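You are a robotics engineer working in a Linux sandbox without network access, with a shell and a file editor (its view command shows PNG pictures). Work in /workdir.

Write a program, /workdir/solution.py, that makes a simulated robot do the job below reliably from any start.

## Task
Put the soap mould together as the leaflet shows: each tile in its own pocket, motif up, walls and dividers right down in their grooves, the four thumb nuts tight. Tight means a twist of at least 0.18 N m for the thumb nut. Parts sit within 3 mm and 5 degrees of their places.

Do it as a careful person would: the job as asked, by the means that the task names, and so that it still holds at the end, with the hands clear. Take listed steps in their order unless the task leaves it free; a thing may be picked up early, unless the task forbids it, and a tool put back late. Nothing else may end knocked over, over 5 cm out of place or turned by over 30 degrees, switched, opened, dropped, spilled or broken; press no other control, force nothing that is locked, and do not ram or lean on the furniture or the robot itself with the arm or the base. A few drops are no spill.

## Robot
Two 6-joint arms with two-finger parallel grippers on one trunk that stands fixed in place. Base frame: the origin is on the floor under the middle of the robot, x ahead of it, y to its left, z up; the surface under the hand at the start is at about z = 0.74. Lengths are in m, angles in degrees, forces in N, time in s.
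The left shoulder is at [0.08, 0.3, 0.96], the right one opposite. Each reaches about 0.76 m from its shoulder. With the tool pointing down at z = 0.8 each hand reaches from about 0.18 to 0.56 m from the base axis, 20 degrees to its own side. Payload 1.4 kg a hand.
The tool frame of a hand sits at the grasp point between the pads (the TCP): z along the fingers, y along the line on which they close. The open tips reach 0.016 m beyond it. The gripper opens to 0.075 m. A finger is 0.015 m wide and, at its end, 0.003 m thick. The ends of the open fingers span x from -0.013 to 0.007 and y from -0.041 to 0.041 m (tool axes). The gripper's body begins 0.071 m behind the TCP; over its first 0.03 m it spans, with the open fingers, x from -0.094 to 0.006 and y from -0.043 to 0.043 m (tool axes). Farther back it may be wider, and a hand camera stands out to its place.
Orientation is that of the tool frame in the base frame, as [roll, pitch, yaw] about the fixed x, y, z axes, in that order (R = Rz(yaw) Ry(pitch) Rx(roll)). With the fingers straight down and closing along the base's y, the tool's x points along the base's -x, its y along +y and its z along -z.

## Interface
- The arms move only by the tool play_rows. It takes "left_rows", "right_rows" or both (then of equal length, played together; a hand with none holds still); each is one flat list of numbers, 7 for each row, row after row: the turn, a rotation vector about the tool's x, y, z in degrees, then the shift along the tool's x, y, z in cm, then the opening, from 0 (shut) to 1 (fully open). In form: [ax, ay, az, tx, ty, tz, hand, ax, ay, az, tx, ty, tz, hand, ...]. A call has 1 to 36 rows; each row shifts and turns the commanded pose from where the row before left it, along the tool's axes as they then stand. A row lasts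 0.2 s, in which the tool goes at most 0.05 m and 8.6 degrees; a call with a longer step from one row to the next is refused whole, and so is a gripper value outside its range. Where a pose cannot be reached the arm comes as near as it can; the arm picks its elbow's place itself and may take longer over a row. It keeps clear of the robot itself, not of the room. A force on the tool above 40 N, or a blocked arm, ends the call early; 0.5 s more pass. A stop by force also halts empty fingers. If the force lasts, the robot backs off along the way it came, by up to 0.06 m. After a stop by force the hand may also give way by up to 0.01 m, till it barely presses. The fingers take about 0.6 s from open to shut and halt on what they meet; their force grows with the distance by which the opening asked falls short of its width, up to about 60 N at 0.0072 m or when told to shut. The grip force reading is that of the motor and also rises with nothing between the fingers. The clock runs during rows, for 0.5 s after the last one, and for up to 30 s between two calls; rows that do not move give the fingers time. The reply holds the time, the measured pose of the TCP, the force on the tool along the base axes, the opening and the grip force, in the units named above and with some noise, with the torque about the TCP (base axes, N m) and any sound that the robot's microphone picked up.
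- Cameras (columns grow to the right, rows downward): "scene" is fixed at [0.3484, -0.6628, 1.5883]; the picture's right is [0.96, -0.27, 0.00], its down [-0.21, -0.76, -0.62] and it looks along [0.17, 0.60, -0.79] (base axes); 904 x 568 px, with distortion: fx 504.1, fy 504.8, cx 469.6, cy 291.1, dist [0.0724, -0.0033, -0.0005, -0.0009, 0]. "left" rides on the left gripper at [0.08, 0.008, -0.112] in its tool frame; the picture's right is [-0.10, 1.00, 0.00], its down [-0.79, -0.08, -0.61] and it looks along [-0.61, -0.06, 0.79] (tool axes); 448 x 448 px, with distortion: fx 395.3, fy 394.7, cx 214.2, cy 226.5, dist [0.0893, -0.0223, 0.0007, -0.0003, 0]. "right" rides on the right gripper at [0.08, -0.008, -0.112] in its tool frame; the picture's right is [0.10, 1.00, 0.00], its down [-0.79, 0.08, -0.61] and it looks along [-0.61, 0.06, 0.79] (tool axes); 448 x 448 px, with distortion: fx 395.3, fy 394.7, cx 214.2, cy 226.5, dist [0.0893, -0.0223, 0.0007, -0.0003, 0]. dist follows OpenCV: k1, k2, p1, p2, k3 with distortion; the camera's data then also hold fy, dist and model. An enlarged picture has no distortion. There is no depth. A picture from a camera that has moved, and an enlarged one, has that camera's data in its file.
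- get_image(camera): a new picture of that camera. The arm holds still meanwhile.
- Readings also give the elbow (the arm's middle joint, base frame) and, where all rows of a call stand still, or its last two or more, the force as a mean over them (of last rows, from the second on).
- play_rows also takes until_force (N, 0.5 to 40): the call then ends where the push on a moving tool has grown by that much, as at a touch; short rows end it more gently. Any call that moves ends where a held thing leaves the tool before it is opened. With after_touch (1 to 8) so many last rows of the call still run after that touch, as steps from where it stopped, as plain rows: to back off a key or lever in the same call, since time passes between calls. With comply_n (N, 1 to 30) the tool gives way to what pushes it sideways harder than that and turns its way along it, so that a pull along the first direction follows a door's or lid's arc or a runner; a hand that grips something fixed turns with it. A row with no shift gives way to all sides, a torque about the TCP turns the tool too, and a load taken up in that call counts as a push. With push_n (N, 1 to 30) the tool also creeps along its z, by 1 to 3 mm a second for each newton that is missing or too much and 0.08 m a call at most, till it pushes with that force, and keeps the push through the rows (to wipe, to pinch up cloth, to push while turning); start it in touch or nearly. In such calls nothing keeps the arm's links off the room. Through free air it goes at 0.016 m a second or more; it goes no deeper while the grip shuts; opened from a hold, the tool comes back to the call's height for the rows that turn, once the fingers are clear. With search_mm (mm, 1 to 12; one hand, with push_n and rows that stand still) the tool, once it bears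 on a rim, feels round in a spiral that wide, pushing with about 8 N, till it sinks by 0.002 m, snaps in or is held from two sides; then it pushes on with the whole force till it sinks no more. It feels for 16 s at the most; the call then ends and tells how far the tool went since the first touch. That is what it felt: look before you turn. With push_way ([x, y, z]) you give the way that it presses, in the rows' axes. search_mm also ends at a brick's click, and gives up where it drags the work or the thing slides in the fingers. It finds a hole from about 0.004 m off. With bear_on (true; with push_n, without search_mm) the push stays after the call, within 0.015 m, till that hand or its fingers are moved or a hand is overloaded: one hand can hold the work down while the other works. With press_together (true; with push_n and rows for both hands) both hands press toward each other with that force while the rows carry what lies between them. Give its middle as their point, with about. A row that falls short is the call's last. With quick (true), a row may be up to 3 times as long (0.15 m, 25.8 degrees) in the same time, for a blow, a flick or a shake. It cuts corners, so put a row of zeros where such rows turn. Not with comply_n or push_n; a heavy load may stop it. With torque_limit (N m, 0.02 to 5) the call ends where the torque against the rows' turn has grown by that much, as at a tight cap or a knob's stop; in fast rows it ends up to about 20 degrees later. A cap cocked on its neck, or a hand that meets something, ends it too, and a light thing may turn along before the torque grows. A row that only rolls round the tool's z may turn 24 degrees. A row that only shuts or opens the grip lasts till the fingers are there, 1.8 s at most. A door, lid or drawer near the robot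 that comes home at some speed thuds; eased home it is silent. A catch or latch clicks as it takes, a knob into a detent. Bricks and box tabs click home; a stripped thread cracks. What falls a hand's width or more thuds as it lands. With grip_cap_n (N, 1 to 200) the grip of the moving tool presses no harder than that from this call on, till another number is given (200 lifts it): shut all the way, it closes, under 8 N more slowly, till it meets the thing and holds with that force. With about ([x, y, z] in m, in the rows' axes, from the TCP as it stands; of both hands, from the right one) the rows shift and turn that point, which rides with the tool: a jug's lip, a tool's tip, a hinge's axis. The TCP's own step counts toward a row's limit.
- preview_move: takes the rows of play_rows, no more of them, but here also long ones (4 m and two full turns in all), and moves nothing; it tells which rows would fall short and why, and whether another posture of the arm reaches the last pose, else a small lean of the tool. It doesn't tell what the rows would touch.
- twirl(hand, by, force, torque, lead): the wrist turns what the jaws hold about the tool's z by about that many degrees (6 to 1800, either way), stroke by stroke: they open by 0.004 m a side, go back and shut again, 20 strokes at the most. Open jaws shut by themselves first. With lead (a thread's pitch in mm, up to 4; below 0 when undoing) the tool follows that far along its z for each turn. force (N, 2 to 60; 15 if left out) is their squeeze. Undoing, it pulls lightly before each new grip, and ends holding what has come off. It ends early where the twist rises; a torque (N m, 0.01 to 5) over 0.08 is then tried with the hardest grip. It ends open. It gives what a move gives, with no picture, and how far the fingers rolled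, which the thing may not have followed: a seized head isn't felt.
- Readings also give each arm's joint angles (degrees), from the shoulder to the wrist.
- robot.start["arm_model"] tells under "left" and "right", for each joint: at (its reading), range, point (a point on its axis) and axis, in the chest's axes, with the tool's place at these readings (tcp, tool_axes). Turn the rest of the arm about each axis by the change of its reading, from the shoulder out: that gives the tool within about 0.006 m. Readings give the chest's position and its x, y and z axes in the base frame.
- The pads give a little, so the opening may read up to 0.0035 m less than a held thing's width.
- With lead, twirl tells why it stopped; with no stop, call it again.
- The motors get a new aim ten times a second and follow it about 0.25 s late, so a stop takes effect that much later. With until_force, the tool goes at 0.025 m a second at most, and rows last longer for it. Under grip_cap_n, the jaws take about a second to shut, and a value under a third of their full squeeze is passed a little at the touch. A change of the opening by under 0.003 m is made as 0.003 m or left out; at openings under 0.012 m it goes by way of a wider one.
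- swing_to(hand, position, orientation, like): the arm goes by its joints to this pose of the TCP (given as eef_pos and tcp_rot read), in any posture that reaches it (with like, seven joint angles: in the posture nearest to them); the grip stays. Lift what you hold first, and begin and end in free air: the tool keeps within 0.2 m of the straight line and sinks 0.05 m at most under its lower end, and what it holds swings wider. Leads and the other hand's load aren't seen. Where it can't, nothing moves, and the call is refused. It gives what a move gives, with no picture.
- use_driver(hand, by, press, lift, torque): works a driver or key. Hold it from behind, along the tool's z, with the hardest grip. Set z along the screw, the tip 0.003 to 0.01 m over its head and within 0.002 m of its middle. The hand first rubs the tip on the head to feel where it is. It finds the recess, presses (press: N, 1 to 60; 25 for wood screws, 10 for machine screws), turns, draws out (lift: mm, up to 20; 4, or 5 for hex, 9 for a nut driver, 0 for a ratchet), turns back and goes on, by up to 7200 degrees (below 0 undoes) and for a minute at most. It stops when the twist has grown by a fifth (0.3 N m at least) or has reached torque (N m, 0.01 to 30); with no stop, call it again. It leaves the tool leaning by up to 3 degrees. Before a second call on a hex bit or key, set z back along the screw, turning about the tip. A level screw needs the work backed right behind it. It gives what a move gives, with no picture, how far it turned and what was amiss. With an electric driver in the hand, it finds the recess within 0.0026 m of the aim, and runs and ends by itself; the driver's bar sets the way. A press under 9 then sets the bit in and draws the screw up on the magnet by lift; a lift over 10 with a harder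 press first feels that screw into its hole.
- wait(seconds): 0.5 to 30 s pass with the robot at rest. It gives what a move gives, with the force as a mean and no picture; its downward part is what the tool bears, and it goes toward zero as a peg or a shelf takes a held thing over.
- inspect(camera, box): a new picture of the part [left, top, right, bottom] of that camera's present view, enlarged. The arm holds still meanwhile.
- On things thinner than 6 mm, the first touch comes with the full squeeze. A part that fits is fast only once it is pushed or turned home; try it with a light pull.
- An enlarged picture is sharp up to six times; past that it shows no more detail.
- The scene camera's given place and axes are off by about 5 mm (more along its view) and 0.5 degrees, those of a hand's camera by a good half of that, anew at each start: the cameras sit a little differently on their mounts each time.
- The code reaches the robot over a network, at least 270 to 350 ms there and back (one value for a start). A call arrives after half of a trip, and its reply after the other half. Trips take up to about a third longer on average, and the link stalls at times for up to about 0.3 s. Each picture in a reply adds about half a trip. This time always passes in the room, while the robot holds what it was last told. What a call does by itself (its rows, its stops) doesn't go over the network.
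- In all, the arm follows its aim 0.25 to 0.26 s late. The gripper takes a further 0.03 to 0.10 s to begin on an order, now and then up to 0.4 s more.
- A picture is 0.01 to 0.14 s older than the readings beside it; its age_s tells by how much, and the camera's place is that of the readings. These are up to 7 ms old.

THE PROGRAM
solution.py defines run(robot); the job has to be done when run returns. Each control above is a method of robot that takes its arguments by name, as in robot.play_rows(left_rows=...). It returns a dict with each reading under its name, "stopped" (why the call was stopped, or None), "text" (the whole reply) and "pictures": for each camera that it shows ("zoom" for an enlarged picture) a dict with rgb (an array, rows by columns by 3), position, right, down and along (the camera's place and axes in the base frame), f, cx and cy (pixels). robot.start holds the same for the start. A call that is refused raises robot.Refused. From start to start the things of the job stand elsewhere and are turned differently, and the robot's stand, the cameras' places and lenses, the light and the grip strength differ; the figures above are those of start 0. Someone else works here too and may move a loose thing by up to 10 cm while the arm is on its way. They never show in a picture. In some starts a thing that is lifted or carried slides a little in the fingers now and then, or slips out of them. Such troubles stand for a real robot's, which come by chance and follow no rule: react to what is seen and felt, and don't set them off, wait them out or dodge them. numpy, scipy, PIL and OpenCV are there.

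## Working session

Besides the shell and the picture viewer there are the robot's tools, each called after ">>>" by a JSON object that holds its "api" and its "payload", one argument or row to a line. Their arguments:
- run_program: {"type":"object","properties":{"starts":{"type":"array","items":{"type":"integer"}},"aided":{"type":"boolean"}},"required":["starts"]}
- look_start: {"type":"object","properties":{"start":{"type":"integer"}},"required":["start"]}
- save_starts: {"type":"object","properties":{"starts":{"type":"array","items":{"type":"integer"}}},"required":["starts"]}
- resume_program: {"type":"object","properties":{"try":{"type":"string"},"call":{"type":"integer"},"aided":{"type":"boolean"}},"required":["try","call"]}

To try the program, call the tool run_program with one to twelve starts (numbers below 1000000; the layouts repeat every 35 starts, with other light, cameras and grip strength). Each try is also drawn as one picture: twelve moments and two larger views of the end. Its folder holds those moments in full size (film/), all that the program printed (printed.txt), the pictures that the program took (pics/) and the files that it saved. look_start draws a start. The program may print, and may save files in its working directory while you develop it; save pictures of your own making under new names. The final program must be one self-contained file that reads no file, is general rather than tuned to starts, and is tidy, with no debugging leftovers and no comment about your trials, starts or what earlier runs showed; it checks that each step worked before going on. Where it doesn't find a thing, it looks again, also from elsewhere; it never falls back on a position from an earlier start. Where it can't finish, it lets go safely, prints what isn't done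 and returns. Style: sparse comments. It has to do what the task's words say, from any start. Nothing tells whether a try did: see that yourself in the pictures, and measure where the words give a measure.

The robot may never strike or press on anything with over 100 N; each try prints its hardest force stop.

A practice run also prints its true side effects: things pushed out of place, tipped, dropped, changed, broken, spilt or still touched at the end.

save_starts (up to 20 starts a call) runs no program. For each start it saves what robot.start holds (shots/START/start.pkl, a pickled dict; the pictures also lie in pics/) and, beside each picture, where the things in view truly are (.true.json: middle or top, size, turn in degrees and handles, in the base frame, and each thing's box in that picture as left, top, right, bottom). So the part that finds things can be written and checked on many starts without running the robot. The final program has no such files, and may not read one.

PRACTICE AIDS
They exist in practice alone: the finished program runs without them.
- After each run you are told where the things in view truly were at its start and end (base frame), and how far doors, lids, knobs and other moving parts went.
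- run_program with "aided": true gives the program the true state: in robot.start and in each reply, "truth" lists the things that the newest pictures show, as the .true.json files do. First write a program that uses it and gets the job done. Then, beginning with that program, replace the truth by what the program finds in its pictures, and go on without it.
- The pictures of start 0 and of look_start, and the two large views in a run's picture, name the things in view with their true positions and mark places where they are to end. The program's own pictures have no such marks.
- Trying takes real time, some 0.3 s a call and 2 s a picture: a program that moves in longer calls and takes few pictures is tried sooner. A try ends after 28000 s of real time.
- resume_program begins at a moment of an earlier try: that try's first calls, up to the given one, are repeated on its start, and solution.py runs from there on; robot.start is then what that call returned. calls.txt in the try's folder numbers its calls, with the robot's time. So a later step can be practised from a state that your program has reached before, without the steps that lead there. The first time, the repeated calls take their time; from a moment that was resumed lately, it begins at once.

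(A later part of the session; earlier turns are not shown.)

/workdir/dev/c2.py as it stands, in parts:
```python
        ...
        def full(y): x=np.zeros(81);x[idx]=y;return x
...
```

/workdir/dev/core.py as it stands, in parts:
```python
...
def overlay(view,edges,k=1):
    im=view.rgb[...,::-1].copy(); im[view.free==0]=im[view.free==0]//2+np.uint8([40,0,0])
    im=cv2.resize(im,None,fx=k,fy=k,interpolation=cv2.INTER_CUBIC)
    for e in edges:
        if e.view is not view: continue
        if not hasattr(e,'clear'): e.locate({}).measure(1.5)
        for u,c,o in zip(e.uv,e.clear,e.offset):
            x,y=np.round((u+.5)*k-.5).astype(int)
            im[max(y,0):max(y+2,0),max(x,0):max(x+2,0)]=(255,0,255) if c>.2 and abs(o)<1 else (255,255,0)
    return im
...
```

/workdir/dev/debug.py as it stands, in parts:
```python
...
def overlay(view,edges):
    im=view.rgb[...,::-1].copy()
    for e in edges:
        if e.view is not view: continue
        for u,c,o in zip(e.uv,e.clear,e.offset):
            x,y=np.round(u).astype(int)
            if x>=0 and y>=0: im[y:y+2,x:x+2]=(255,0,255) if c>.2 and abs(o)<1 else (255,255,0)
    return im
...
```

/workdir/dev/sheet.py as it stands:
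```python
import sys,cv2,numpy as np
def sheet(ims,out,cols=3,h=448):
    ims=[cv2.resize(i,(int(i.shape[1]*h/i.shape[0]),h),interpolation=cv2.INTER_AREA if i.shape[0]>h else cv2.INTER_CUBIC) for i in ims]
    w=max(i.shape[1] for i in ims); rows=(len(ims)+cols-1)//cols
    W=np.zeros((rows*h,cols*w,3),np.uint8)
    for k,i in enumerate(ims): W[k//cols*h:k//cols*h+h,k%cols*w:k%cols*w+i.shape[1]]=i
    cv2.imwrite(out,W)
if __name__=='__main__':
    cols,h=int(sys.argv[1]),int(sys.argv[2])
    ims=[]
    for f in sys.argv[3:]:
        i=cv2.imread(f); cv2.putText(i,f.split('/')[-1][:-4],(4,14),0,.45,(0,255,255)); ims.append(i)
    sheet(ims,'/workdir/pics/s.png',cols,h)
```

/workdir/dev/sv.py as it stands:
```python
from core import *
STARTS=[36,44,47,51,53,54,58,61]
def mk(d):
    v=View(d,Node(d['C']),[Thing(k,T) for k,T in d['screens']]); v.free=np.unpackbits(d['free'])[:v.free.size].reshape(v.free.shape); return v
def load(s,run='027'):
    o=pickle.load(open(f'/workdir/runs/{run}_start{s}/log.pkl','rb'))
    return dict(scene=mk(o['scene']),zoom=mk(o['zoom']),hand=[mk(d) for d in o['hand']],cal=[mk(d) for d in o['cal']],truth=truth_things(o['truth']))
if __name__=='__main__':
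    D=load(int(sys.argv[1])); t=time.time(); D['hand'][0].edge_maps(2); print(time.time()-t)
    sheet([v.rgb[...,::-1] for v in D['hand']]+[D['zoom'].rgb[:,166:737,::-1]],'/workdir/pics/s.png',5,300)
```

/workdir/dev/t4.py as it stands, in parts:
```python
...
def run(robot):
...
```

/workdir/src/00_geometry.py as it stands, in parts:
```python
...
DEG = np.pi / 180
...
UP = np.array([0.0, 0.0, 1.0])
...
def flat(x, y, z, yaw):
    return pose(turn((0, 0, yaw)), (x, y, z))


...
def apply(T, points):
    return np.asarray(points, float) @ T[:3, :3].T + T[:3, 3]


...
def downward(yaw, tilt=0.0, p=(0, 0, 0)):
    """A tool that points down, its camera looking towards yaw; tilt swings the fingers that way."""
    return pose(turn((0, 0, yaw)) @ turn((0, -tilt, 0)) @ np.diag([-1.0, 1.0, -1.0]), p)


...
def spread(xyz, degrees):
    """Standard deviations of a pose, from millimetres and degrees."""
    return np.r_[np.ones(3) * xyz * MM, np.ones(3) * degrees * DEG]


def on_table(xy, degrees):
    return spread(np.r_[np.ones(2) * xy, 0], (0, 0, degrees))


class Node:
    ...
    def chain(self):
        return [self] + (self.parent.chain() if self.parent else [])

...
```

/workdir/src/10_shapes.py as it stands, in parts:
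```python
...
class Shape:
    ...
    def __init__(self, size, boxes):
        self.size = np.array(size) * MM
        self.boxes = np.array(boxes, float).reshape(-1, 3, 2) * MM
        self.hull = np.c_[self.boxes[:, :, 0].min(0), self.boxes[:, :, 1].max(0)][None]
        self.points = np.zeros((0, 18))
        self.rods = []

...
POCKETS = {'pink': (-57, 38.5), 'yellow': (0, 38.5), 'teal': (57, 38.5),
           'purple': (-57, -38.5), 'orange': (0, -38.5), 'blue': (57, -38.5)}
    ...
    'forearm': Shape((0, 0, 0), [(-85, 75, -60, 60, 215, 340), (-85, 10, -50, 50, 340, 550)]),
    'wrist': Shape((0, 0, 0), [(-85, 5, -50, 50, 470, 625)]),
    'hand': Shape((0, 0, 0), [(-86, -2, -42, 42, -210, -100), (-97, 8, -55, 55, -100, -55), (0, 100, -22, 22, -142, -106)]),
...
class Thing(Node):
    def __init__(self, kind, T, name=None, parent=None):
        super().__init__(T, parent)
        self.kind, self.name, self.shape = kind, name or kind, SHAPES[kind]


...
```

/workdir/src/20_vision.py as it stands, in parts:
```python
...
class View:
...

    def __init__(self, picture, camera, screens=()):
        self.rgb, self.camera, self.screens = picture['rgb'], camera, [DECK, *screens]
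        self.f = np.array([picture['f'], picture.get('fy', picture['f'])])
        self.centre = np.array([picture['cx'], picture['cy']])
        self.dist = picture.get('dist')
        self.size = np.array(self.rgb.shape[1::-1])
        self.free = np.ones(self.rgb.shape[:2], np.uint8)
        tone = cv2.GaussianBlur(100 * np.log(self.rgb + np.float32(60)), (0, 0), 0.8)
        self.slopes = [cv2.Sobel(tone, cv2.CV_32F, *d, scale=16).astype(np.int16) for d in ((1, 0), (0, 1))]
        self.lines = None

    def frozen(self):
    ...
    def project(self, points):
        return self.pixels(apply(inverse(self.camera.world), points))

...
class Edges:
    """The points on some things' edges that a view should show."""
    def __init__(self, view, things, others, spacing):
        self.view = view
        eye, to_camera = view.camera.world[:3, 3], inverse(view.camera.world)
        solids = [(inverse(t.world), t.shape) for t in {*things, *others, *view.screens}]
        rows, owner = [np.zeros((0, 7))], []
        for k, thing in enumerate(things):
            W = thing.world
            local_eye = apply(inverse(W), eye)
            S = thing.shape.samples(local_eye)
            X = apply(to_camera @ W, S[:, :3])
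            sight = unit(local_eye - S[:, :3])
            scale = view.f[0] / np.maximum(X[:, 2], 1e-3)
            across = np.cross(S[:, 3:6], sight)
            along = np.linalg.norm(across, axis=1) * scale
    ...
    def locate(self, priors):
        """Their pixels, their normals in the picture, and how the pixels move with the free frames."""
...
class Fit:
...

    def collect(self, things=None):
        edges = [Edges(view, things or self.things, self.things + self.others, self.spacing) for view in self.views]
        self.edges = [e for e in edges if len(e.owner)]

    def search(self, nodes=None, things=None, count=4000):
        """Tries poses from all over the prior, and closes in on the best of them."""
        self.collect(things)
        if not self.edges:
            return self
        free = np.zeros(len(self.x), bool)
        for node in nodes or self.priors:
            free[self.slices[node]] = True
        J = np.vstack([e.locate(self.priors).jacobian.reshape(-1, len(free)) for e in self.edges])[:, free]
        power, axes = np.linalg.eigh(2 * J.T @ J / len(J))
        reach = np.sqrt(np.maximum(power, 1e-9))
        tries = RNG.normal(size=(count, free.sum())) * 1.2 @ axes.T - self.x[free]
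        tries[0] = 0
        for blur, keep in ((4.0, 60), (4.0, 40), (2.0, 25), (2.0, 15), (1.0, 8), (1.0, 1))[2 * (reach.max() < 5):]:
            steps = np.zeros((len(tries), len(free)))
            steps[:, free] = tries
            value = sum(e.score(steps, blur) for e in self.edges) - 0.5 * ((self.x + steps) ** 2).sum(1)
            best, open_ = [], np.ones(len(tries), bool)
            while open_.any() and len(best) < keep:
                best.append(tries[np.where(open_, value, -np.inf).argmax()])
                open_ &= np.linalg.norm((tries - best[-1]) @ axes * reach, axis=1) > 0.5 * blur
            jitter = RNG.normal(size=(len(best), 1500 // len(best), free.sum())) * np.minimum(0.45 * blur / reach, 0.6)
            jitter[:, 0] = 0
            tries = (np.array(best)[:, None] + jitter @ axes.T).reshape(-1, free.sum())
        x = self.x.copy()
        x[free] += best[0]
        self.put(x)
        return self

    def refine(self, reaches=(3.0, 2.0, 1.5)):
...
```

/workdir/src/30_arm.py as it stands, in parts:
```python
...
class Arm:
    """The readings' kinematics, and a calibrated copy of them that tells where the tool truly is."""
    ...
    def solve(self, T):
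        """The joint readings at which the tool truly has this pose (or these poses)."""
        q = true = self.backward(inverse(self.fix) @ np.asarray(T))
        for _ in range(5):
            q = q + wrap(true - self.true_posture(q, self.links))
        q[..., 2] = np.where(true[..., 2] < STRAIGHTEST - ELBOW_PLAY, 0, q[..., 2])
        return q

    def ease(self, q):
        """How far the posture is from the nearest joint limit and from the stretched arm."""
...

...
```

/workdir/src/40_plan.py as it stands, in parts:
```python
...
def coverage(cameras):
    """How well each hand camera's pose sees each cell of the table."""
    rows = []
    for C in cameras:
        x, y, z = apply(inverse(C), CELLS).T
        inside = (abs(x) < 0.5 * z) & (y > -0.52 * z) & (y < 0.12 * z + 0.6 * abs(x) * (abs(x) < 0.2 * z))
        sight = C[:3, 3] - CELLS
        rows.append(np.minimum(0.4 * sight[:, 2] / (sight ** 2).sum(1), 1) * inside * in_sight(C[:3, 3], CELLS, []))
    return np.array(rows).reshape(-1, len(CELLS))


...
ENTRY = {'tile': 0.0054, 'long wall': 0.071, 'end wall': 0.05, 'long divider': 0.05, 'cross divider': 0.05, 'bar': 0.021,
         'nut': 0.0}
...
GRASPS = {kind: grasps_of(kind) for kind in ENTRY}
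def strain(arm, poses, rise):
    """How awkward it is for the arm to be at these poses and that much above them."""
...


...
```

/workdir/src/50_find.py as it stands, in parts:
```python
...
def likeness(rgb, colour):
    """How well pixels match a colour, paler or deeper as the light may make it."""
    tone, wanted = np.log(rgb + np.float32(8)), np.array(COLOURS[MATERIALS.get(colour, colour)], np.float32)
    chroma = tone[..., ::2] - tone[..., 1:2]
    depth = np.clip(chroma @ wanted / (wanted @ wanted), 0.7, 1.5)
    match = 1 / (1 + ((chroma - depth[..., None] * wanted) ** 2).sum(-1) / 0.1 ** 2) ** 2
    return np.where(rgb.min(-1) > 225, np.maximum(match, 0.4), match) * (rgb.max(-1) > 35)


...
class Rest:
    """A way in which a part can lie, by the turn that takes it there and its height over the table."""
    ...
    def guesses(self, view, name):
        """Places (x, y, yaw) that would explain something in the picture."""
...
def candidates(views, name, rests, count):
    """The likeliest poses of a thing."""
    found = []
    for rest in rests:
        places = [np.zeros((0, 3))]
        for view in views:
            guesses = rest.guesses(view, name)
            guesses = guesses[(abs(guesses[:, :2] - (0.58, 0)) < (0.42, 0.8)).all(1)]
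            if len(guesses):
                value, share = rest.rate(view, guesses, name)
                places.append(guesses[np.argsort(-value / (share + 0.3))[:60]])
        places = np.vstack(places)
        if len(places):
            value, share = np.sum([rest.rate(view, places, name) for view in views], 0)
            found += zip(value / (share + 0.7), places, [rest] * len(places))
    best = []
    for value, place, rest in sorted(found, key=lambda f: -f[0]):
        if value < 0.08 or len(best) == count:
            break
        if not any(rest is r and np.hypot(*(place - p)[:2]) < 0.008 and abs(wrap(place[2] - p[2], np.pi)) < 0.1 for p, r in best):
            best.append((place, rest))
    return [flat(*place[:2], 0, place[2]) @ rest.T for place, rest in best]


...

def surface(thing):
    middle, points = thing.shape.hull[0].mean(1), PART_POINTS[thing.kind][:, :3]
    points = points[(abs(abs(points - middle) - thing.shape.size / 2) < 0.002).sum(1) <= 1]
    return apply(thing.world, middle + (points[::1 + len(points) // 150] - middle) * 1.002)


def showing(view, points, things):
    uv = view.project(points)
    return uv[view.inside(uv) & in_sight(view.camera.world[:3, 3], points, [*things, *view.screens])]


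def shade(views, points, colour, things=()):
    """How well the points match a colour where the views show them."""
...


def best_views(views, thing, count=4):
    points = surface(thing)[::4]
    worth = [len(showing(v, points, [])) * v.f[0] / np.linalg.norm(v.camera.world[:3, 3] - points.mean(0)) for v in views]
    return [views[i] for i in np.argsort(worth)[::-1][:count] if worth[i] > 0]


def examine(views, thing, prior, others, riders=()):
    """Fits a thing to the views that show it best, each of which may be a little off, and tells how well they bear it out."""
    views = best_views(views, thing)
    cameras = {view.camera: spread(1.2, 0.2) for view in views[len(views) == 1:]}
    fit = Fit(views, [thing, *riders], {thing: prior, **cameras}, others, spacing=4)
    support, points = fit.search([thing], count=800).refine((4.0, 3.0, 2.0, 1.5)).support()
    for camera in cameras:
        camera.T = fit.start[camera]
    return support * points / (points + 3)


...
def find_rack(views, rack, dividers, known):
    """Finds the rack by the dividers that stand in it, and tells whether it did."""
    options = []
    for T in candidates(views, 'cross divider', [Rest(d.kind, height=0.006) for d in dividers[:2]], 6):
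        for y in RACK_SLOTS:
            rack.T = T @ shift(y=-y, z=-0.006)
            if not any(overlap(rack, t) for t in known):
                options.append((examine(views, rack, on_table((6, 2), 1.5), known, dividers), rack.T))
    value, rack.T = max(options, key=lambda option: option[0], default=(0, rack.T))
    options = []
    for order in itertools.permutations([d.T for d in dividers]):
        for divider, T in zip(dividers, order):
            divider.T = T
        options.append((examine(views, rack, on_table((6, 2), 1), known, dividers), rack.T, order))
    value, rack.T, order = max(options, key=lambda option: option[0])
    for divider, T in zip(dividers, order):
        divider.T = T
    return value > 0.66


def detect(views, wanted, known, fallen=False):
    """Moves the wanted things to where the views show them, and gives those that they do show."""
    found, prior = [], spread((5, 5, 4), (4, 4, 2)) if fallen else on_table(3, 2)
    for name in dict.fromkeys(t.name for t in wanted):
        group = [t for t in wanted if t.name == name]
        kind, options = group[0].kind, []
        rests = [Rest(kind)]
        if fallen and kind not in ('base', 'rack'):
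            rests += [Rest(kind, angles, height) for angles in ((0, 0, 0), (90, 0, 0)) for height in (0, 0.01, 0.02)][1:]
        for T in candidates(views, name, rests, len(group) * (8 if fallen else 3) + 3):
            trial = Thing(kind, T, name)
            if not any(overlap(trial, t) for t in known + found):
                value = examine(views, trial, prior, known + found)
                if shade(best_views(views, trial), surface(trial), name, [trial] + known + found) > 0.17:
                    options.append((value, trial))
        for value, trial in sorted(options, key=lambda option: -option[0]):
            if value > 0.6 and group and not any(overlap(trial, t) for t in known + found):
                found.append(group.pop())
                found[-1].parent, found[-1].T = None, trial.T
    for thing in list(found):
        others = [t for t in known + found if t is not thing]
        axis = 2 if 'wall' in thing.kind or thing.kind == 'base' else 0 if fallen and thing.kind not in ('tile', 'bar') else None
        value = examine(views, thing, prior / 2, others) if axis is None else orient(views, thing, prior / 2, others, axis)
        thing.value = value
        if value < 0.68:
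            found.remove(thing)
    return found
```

View /workdir/pics/s.png

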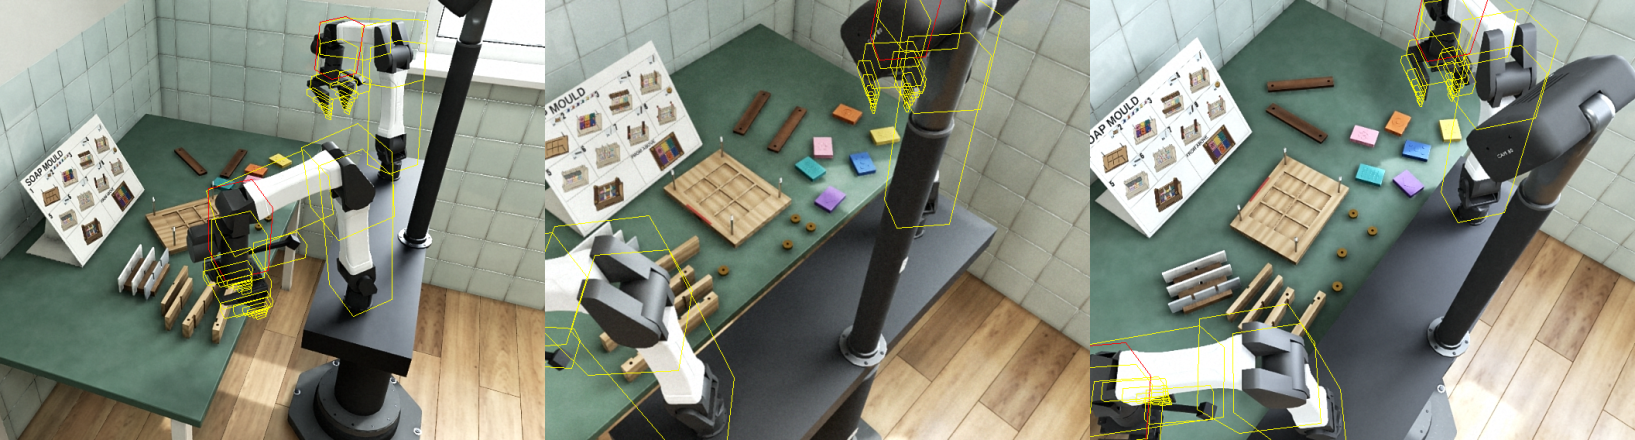

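```bash
cd /workdir && python - <<'E'
p='src/10_shapes.py'; s=open(p).read()
s=s.replace("[(-85, 5, -50, 50, 470, 625)]","[(-85, 5, -50, 50, 470, 625), (-145, -85, -36, 36, 545, 620)]"); open(p,'w').write(s)
p='src/20_vision.py'; s=open(p).read()
s=s.replace("def __init__(self, picture, camera, screens=()):","def __init__(self, picture, camera, screens=(), doubt=spread(1.3, 0.22)):").replace("        self.lines = None\n","        self.lines, self.doubt = None, doubt\n"); open(p,'w').write(s)
p='src/50_find.py'; s=open(p).read()
s=s.replace("cameras = {view.camera: spread(1.2, 0.2) for view in views[len(views) == 1:]}","cameras = {view.camera: view.doubt for view in views}")
s=s.replace("fit.search([thing], count=800)","fit.search([thing, *cameras] if len(views) == 1 else [thing], count=800)")
open(p,'w').write(s)
p='dev/sv.py'; s=open(p).read()
s=s.replace("in d['screens']]);","in d['screens']],spread(1.3,.22) if d['rgb'].shape[1]<500 else spread((3,3,12),.3));"); open(p,'w').write(s)
E
cd dev; cat > h6.py <<'E'
from sv import *
ims=[]
for s,name in ((44,'nut'),(47,'nut'),(51,'nut'),(54,'nut'),(44,'pink'),(44,'long wall'),(58,'orange'),(58,'long wall')):
    D=load(s); V=D['hand']; kind='tile' if name in POCKETS else name; o=[]
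    for k,T in enumerate(candidates(V,name,[Rest(kind)],6)):
        t=Thing(kind,T,name); val=examine(V,t,on_table(3,2),[]); B=best_views(V,t)
        o.append('%s %.2f/%.2f/%d'%(t.T[:2,3].round(2),val,shade(B,surface(t),name,[t]),len(B)))
        if kind=='nut' and k<2 and len(ims)<16:
            for v in B[:2]:
                u=v.project(t.T[:3,3]+(0,0,.008)).astype(int); im=overlay(v,[Edges(v,[t],[],4)],4); u=np.clip(u,25,423)*4
                ims.append(im[u[1]-100:u[1]+100,u[0]-100:u[0]+100])
    print(s,name,' '.join(o))
    if s in(47,58,44) and name in('nut','orange'):
        for k in ('zoom','scene'): b=Thing('base',np.eye(4)); print(k,len(detect([D[k]],[b],[])),getattr(b,'value',0))
sheet(ims,'../pics/s.png',8,160)
E
python h6.py
```

```text
44 nut [0.27 0.06] 0.74/0.16/2 [ 0.29 -0.07] 0.75/0.37/2 [ 0.23 -0.26] 0.62/0.19/1 [ 0.93 -0.16] 0.68/0.16/1
zoom 1 0.9255351256322788
scene 1 0.7384205453331054
47 nut [ 0.37 -0.07] 0.78/0.22/2 [0.34 0.09] 0.77/0.19/1 [ 0.32 -0.2 ] 0.70/0.09/1 [0.36 0.01] 0.81/0.06/2
zoom 1 0.8999904799502826
scene 1 0.7315135209758725
51 nut [0.32 0.02] 0.62/0.15/1 [ 0.87 -0.27] 0.30/0.07/3 [ 0.26 -0.22] 0.72/0.12/1 [ 0.97 -0.03] 0.39/0.27/1
54 nut [0.46 0.09] 0.78/0.23/3 [0.38 0.05] 0.83/0.16/3 [ 0.41 -0.01] 0.84/0.21/4 [ 0.41 -0.09] 0.77/0.15/3 [ 0.41 -0.09] 0.76/0.18/3
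44 pink [ 0.35 -0.39] 0.68/0.19/4 [ 0.36 -0.4 ] 0.44/0.15/4 [ 0.36 -0.38] 0.41/0.27/4 [ 0.35 -0.38] 0.66/0.38/4 [ 0.71 -0.19] 0.43/0.04/3 [ 0.34 -0.4 ] 0.38/0.27/3
44 long wall [0.3  0.23] 0.88/0.35/4 [0.3  0.27] 0.63/0.28/4 [0.26 0.34] 0.61/0.21/2 [0.41 0.3 ] 0.38/0.28/4 [0.24 0.18] 0.46/0.15/1 [ 0.17 -0.22] 0.44/0.50/1
58 orange [ 0.38 -0.51] 0.93/0.00/2 [ 0.37 -0.51] 0.54/0.61/2 [ 0.39 -0.52] 0.47/0.00/1 [ 0.39 -0.5 ] 0.53/0.00/2 [ 0.37 -0.53] 0.36/0.66/1 [0.55 0.53] 0.37/0.08/4
zoom 1 0.8953173512674104
scene 1 0.7553940923727548
58 long wall [0.23 0.17] 0.67/0.39/3 [0.23 0.16] 0.53/0.33/3 [0.29 0.23] 0.54/0.68/4 [ 0.19 -0.56] 0.49/0.24/2 [ 0.36 -0.12] 0.42/0.85/4 [0.24 0.08] 0.43/0.25/2
```

View /workdir/pics/s.png

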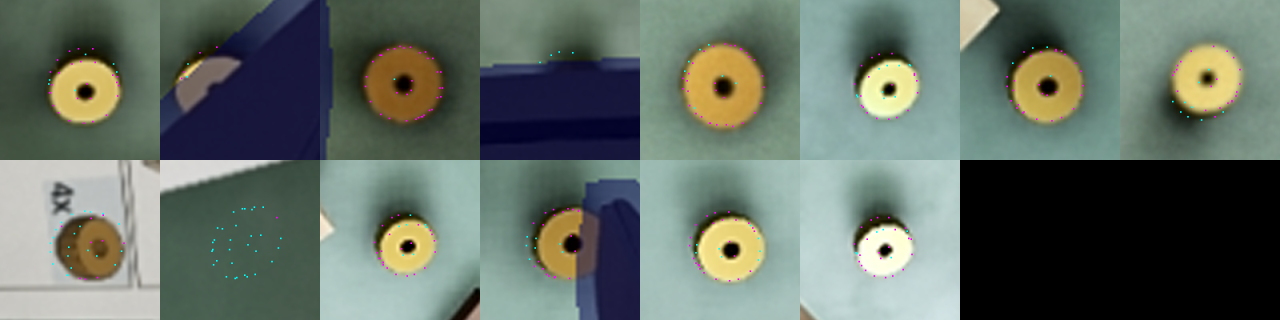

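```bash
cd /workdir/dev; cat > h7.py <<'E'
from sv import *
ims=[]
for s,name,r in ((44,'pink',50),(58,'orange',50),(44,'long wall',170),(58,'long wall',170)):
    D=load(s); V=D['hand']; t=min([u for u in D['truth'] if u.name==name],key=lambda u:u.T[0,3]); print(examine(V,t,on_table(3,2),[u for u in D['truth'] if u is not t]))
    B=best_views(V,t)
    for v in B+[B[0]]*(4-len(B)):
        u=v.project(t.T[:3,3]+(0,0,.008)).astype(int); im=overlay(v,[Edges(v,[t],[],4)],2); u=np.clip(u,r,448-r)*2
        ims.append(im[u[1]-2*r:u[1]+2*r,u[0]-2*r:u[0]+2*r])
sheet(ims,'../pics/s.png',8,200)
E
python h7.py
```

```text
0.6781912125326242
0.9239874852919236Traceback (most recent call last):
  File "/workdir/dev/h7.py", line 7, in <module>
    u=v.project(t.T[:3,3]+(0,0,.008)).astype(int); im=overlay(v,[Edges(v,[t],[],4)],2); u=np.clip(u,r,448-r)*2
                                                      ~~~~~~~^^^^^^^^^^^^^^^^^^^^^^^^^
  File "/workdir/dev/core.py", line 10, in overlay
    if not hasattr(e,'clear'): e.locate({}).measure(1.5)
                               ~~~~~~~~~~~~~~~~~~~~^^^^^
  File "/workdir/src/20_vision.py", line 159, in measure
    gx, gy = (cv2.remap(g, grid[..., 0], grid[..., 1], cv2.INTER_CUBIC) / 128 for g in self.view.slopes)
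    ^^^^^^
  File "/workdir/src/20_vision.py", line 159, in <genexpr>
    gx, gy = (cv2.remap(g, grid[..., 0], grid[..., 1], cv2.INTER_CUBIC) / 128 for g in self.view.slopes)
              ~~~~~~~~~^^^^^^^^^^^^^^^^^^^^^^^^^^^^^^^^^^^^^^^^^^^^^^^^
cv2.error: OpenCV(4.12.0) /io/opencv/modules/imgproc/src/imgwarp.cpp:1703: error: (-215:Assertion failed) !_map1.empty() in function 'remap'
```

View /workdir/pics/s.png

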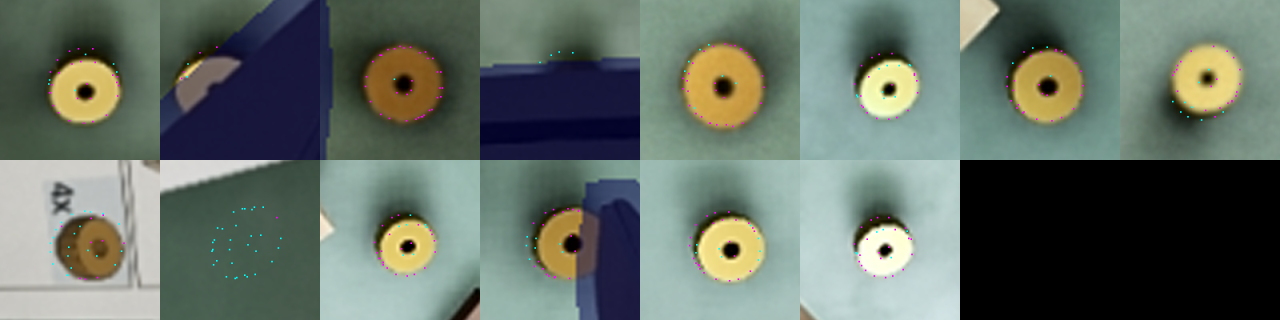

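```bash
cd /workdir/dev; sed -i 's/if e.view is not view: continue/if e.view is not view or not len(e.owner): continue/' core.py; python h7.py
```

```text
0.6781912125326242
0.9239874852919236
0.8621869970213019
0.845383755036709
```

View /workdir/pics/s.png

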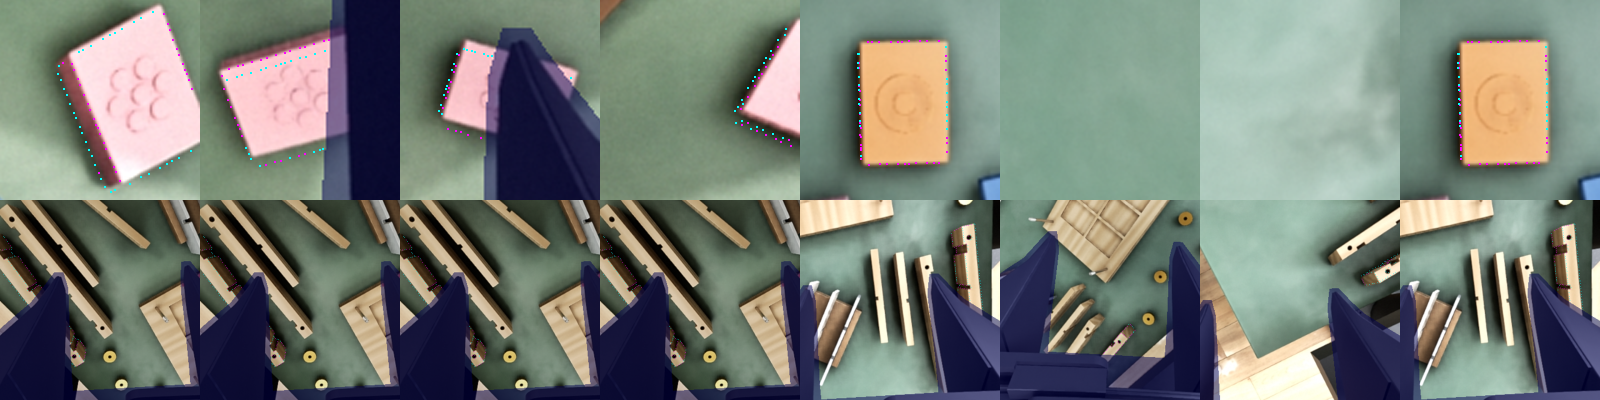

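```bash
cd /workdir && python - <<'E'
p='src/50_find.py'; s=open(p).read()
a=s.index("def surface"); b=s.index("def showing")
s=s[:a]+'''def surface(thing):
    """A ring of points on whichever face is uppermost."""
    W, size, k = thing.world, thing.shape.size, np.arange(24) * np.pi / 12
    axis = abs(W[2, :3]).argmax()
    ring = np.roll(np.c_[np.full(24, 0.5 * np.sign(W[2, axis])), 0.35 * np.cos(k), 0.35 * np.sin(k)], axis, 1)
    return apply(W, ring * size + UP * size[2] / 2) + UP * 0.0005


'''+s[b:]
s=s.replace("points = surface(thing)[::4]","points = surface(thing)")
s=s.replace("depth = np.clip(chroma @ wanted / (wanted @ wanted), 0.7, 1.5)","depth = np.clip(chroma @ wanted / (wanted @ wanted), np.interp(rgb.max(-1), (200, 255), (0.75, 0.45)), 1.5)")
s=s.replace("match = 1 / (1 + ((chroma - depth[..., None] * wanted) ** 2).sum(-1) / 0.1 ** 2) ** 2","match = 1 / (1 + ((chroma - depth[..., None] * wanted) ** 2).sum(-1) / (0.2 if colour == 'nut' else 0.1) ** 2) ** 2")
s=s.replace("def examine(views, thing, prior, others, riders=()):","def examine(views, thing, prior, others, riders=(), closely=True):")
s=s.replace("""    support, points = fit.search([thing, *cameras] if len(views) == 1 else [thing], count=800).refine((4.0, 3.0, 2.0, 1.5)).support()
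""","""    fit.search([thing, *cameras] if len(views) == 1 else [thing], count=800)
    for camera in cameras if closely else ():
        fit.search([camera], count=300)
    support, points = fit.refine((4.0, 3.0, 2.0, 1.5)).support()
""")
s=s.replace("on_table((6, 2), 1.5), known, dividers)","on_table((6, 2), 1.5), known, dividers, False)")
s=s.replace("for order in itertools.permutations([d.T for d in dividers]):","for order in np.array([np.roll([d.T for d in dividers], k, 0) for k in range(3)]):")
s=s.replace("value = examine(views, trial, prior, known + found)","value = examine(views, trial, prior, known + found, closely=False)")
s=s.replace("if value > 0.6 and group","if value > 0.5 and group").replace("[trial] + known + found) > 0.17","known + found) > 0.25")
s=s.replace("guesses = guesses[(abs(guesses[:, :2] - (0.58, 0)) < (0.42, 0.8)).all(1)]","guesses = guesses[(guesses[:, 0] > 0.17) & (np.hypot(guesses[:, 0] - 0.06, abs(guesses[:, 1]) - 0.3) < 0.88)]")
open(p,'w').write(s)
p='src/20_vision.py'; s=open(p).read()
s=s.replace("""        self.collect(things)
        if not self.edges:
            return self
        free = np.zeros(len(self.x), bool)
        for node in nodes or self.priors:
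            free[self.slices[node]] = True
        J = np.vstack([e.locate(self.priors).jacobian.reshape(-1, len(free)) for e in self.edges])[:, free]
""","""        nodes = nodes or list(self.priors)
        self.collect(things, [view for view in self.views if {*nodes} & {*view.camera.chain()}] if len(nodes) == 1 else None)
        if not self.edges:
            return self
        free = np.zeros(len(self.x), bool)
        for node in nodes:
            free[self.slices[node]] = True
        J = np.vstack([e.locate(self.priors).jacobian.reshape(-1, len(free)) for e in self.edges])[:, free]
""")
s=s.replace("""    def collect(self, things=None):
        edges = [Edges(view, things or self.things, self.things + self.others, self.spacing) for view in self.views]""","""    def collect(self, things=None, views=None):
        edges = [Edges(view, things or self.things, self.things + self.others, self.spacing) for view in views or self.views]""")
s=s.replace("""        rows, owner = [np.zeros((0, 7))], []
""","""        rows, owner = [np.zeros((0, 7))], []
""")
open(p,'w').write(s)
p='src/40_plan.py'; s=open(p).read()
s=s.replace("(y < 0.12 * z + 0.6 * abs(x) * (abs(x) < 0.2 * z))","(y < z * np.where(abs(x) < 0.2 * z, 0.3, -0.12))")
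open(p,'w').write(s)
E
cd dev; sed -i 's/d>3 or/d>7 or/' h3.py; python h3.py; python - <<'E'
import cProfile,pstats,sys
sys.argv=['h3','53']
cProfile.run("exec(open('h3.py').read())",'/tmp/p')
pstats.Stats('/tmp/p').sort_stats('tottime').print_stats(12)
E
```

```text
36 scene: bas(0.91) bas(0.80) 1.5s
   21 bas(0.84) rac(0.83) lon(0.00) cro(0.00) cro(0.00) pin(0.83) yel(0.93) tea(0.83) pur(0.88) ora(0.89) blu(0.89) bar(0.86) bar(0.81) lon(0.95) lon(0.90) end(0.91) end(0.89) nut(0.78) nut(0.73) nut(0.73) nut(0.73) 19.4s 218
44 scene: bas(0.93) bas(0.74) !10/0 1.5s
   18 bas(0.88) rac(0.86) lon(0.00) cro(0.00) cro(0.00) pin(0.84) yel(0.86) tea(0.87) pur(0.89) ora(0.90) blu(0.81) bar(0.91) bar(0.86) lon(0.94) end(0.92) end(0.91) nut(0.79) nut(0.74) 18.6s 291
47 scene: bas(0.90) !8/0 bas(0.73) !9/0 1.2s
   21 bas(0.89) rac(0.86) lon(0.00) cro(0.00) cro(0.00) pin(0.83) yel(0.88) tea(0.84) pur(0.89) ora(0.90) blu(0.83) bar(0.89) bar(0.85) lon(0.88) lon(0.90) end(0.86) end(0.86) nut(0.81) nut(0.78) nut(0.77) nut(0.70) 16.6s 292
51 scene: bas(0.89) bas(0.75) !16/1 1.4s
   18 bas(0.91) rac(0.79) lon(0.00) cro(0.00) cro(0.00) pin(0.81) yel(0.82) tea(0.86) pur(0.87) ora(0.90) blu(0.92) bar(0.92) bar(0.91) lon(0.83) lon(0.79) end(0.86) end(0.83) nut(0.73) 16.9s 292
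53 scene: bas(0.90) bas(0.76) !12/0 1.5s
   21 bas(0.88) rac(0.81) lon(0.00) cro(0.00) cro(0.00) pin(0.88) yel(0.93) tea(0.86) pur(0.88) ora(0.94) blu(0.91) bar(0.89) bar(0.89) lon(0.89) lon(0.90) end(0.90) end(0.85) nut(0.84) nut(0.84) nut(0.82) nut(0.80) 19.0s 299
54 scene: bas(0.92) bas(0.73) !15/-0 1.5s
   21 bas(0.82) rac(0.73) lon(0.00) cro(0.00) cro(0.00) pin(0.86) yel(0.92) tea(0.88) pur(0.84) ora(0.87) blu(0.86) bar(0.88) bar(0.87) lon(0.93) lon(0.92) end(0.90) end(0.90) nut(0.83) nut(0.82) nut(0.82) nut(0.77) 16.8s 302
58 scene: bas(0.89) bas(0.76) !14/0 1.4s
   19 bas(0.84) rac(0.74) lon(0.00) cro(0.00) cro(0.00) pin(0.87) yel(0.77) tea(0.85) pur(0.84) ora(0.92) blu(0.69) bar(0.89) bar(0.87) lon(0.87) end(0.88) end(0.88) nut(0.84) nut(0.77) nut(0.78) 17.1s 302
61 scene:   1.0s
   21 bas(0.86) rac(0.73) lon(0.00) cro(0.00) cro(0.00) pin(0.87) yel(0.90) tea(0.88) pur(0.90) ora(0.91) blu(0.92) bar(0.91) bar(0.90) lon(0.89) lon(0.87) end(0.91) end(0.84) nut(0.86) nut(0.84) nut(0.82) nut(0.77) 18.9s 302
53 scene: bas(0.90) !10/0 bas(0.76) !12/0 1.4s
   21 bas(0.88) rac(0.81) lon(0.00) cro(0.00) cro(0.00) pin(0.88) yel(0.93) tea(0.86) pur(0.88) ora(0.94) blu(0.90) bar(0.89) bar(0.89) lon(0.89) lon(0.90) end(0.90) end(0.85) nut(0.84) nut(0.85) nut(0.82) nut(0.80) 20.2s 220
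Fri Jan  1 19:45:17 2027    /tmp/p

         6916254 function calls (6900202 primitive calls) in 20.537 seconds

   Ordered by: internal time
   List reduced from 1200 to 12 due to restriction <12>

   ncalls  tottime  percall  cumtime  percall filename:lineno(function)
     2276    2.837    0.001    6.368    0.003 /workdir/src/20_vision.py:146(score)
   305420    2.524    0.000    2.524    0.000 {method 'reduce' of 'numpy.ufunc' objects}
      256    1.219    0.005    4.269    0.017 /workdir/src/20_vision.py:73(edge_maps)
     3100    1.132    0.000    1.132    0.000 {GaussianBlur}
    73799    1.053    0.000    1.875    0.000 /workdir/src/10_shapes.py:176(blocked)
     3342    0.792    0.000    0.792    0.000 {blur}
     7692    0.791    0.000    0.791    0.000 {built-in method numpy._core._multiarray_umath.c_einsum}
     6828    0.747    0.000    1.523    0.000 /workdir/src/20_vision.py:151(<genexpr>)
     8523    0.742    0.000    0.996    0.000 /workdir/src/20_vision.py:31(pixels)
      233    0.522    0.002    9.345    0.040 /workdir/src/20_vision.py:196(search)
   111940    0.482    0.000    0.504    0.000 /workdir/src/00_geometry.py:49(apply)
```

```bash
cd /workdir
cd dev && cat > p3.py <<'E'
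from core import *
R=Arm('right')
def nutpose(yaw,tilt,p):
    T=downward(yaw,tilt); tips=apply(T,[(-.005,0,.0155),(.0065,0,.0155)]); T[:3,3]=np.array(p)-np.r_[apply(T,(0,0,.009))[:2],tips[:,2].min()]; return T
for r in (.3,.4,.46,.48,.5,.52,.54,.56,.58,.6):
    o=[]
    for tilt in(-10,0,8,15,22,30,38):
        yaws=np.arange(150,-150,-2)*DEG; ok=R.ease(R.solve([nutpose(a,tilt*DEG,(.06+r,-.3,.826)) for a in yaws]))>3*DEG
        o.append(max([len(list(g))*2 for k,g in itertools.groupby(ok) if k] or [0]))
    print(r,o)
for kind,z in(('tile',.7546),('long wall',.76),('end wall',.76),('cross divider',.76),('bar',.81)):
    g,c=GRASPS[kind]
    for phi in(0,30,60,75,90):
        o=[]
        for r in np.arange(.44,.66,.02):
            v=(c+strain(R,flat(.06+r,-.3,z,phi*DEG)@g,ENTRY[kind]+.008)).min(); o.append('%4.1f'%v if v<99 else '  - ')
        print('%-13s %2d'%(kind,phi),*o)
E
python p3.py
```

```text
0.3 [250, 242, 234, 222, 214, 202, 190]
0.4 [246, 238, 230, 222, 218, 206, 198]
0.46 [64, 238, 230, 222, 218, 210, 198]
0.48 [50, 82, 230, 222, 218, 198, 190]
0.5 [38, 48, 230, 218, 194, 186, 178]
0.52 [26, 20, 0, 154, 166, 170, 166]
0.54 [10, 0, 0, 0, 122, 142, 150]
0.56 [0, 0, 0, 0, 70, 118, 134]
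0.58 [0, 0, 0, 0, 0, 86, 114]
0.6 [0, 0, 0, 0, 0, 42, 94]
tile           0  0.0  0.0  0.0  0.1  0.2  0.6  0.7  1.0  1.6  2.2  3.1  4.0
tile          30  0.0  0.0  0.0  0.1  0.3  0.6  1.1  1.6  2.3  3.1  4.1  5.6
tile          60  0.0  0.0  0.0  0.0  0.3  1.1  2.2  4.1  8.8   -    -    - 
tile          75  0.0  0.0  0.0  0.0  0.2  1.8   -    -    -    -    -    - 
tile          90  0.0  0.0  0.0  0.0  0.9   -    -    -    -    -    -    - 
long wall      0  0.0  0.1  0.1  0.2  0.6  0.9  1.1  1.6  2.1  2.6  3.4  4.3
long wall     30  0.0  0.1  0.1  0.3  0.6  0.9  1.4  2.0  2.7  3.6  4.6  7.5
long wall     60  0.0  0.1  0.3  0.7  1.2  2.3  3.8  6.6   -    -    -    - 
long wall     75  0.0  0.2  0.6  1.3  2.8   -    -    -    -    -    -    - 
long wall     90  0.1  0.4  1.2  3.7   -    -    -    -    -    -    -    - 
end wall       0  0.0  0.1  0.1  0.2  0.4  0.6  1.0  1.4  1.9  2.6  3.4  4.3
end wall      30  0.0  0.1  0.1  0.3  0.6  1.0  1.4  2.0  2.7  3.6  4.6  5.8
end wall      60  0.0  0.1  0.1  0.4  0.8  1.9  3.5  4.5   -    -    -    - 
end wall      75  0.0  0.0  0.2  0.7  1.8  6.1   -    -    -    -    -    - 
end wall      90  0.0  0.1  0.5  1.9   -    -    -    -    -    -    -    - 
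cross divider  0  0.5  0.5  0.6  0.6  0.8  1.1  1.2  1.5  2.1  2.8  3.6  4.5
cross divider 30  0.5  0.5  0.6  0.6  0.8  1.1  1.6  2.2  2.9  3.8  4.7  5.9
cross divider 60  0.5  0.5  0.6  0.8  1.2  2.2  3.6  4.6   -    -    -    - 
cross divider 75  0.5  0.5  0.7  1.2  2.4  6.8   -    -    -    -    -    - 
cross divider 90  0.5  0.6  1.1  2.4   -    -    -    -    -    -    -    - 
bar            0  0.0  0.0  0.1  0.2  0.3  0.6  1.0  1.4  1.9  2.6  3.3  4.1
bar           30  0.0  0.0  0.1  0.2  0.4  0.8  1.2  1.8  2.5  3.4  4.5  5.7
bar           60  0.0  0.0  0.1  0.3  0.7  1.8  3.3  4.5   -    -    -    - 
bar           75  0.0  0.0  0.2  0.5  1.5  5.1   -    -    -    -    -    - 
bar           90  0.0  0.0  0.3  1.4   -    -    -    -    -    -    -    - 
```

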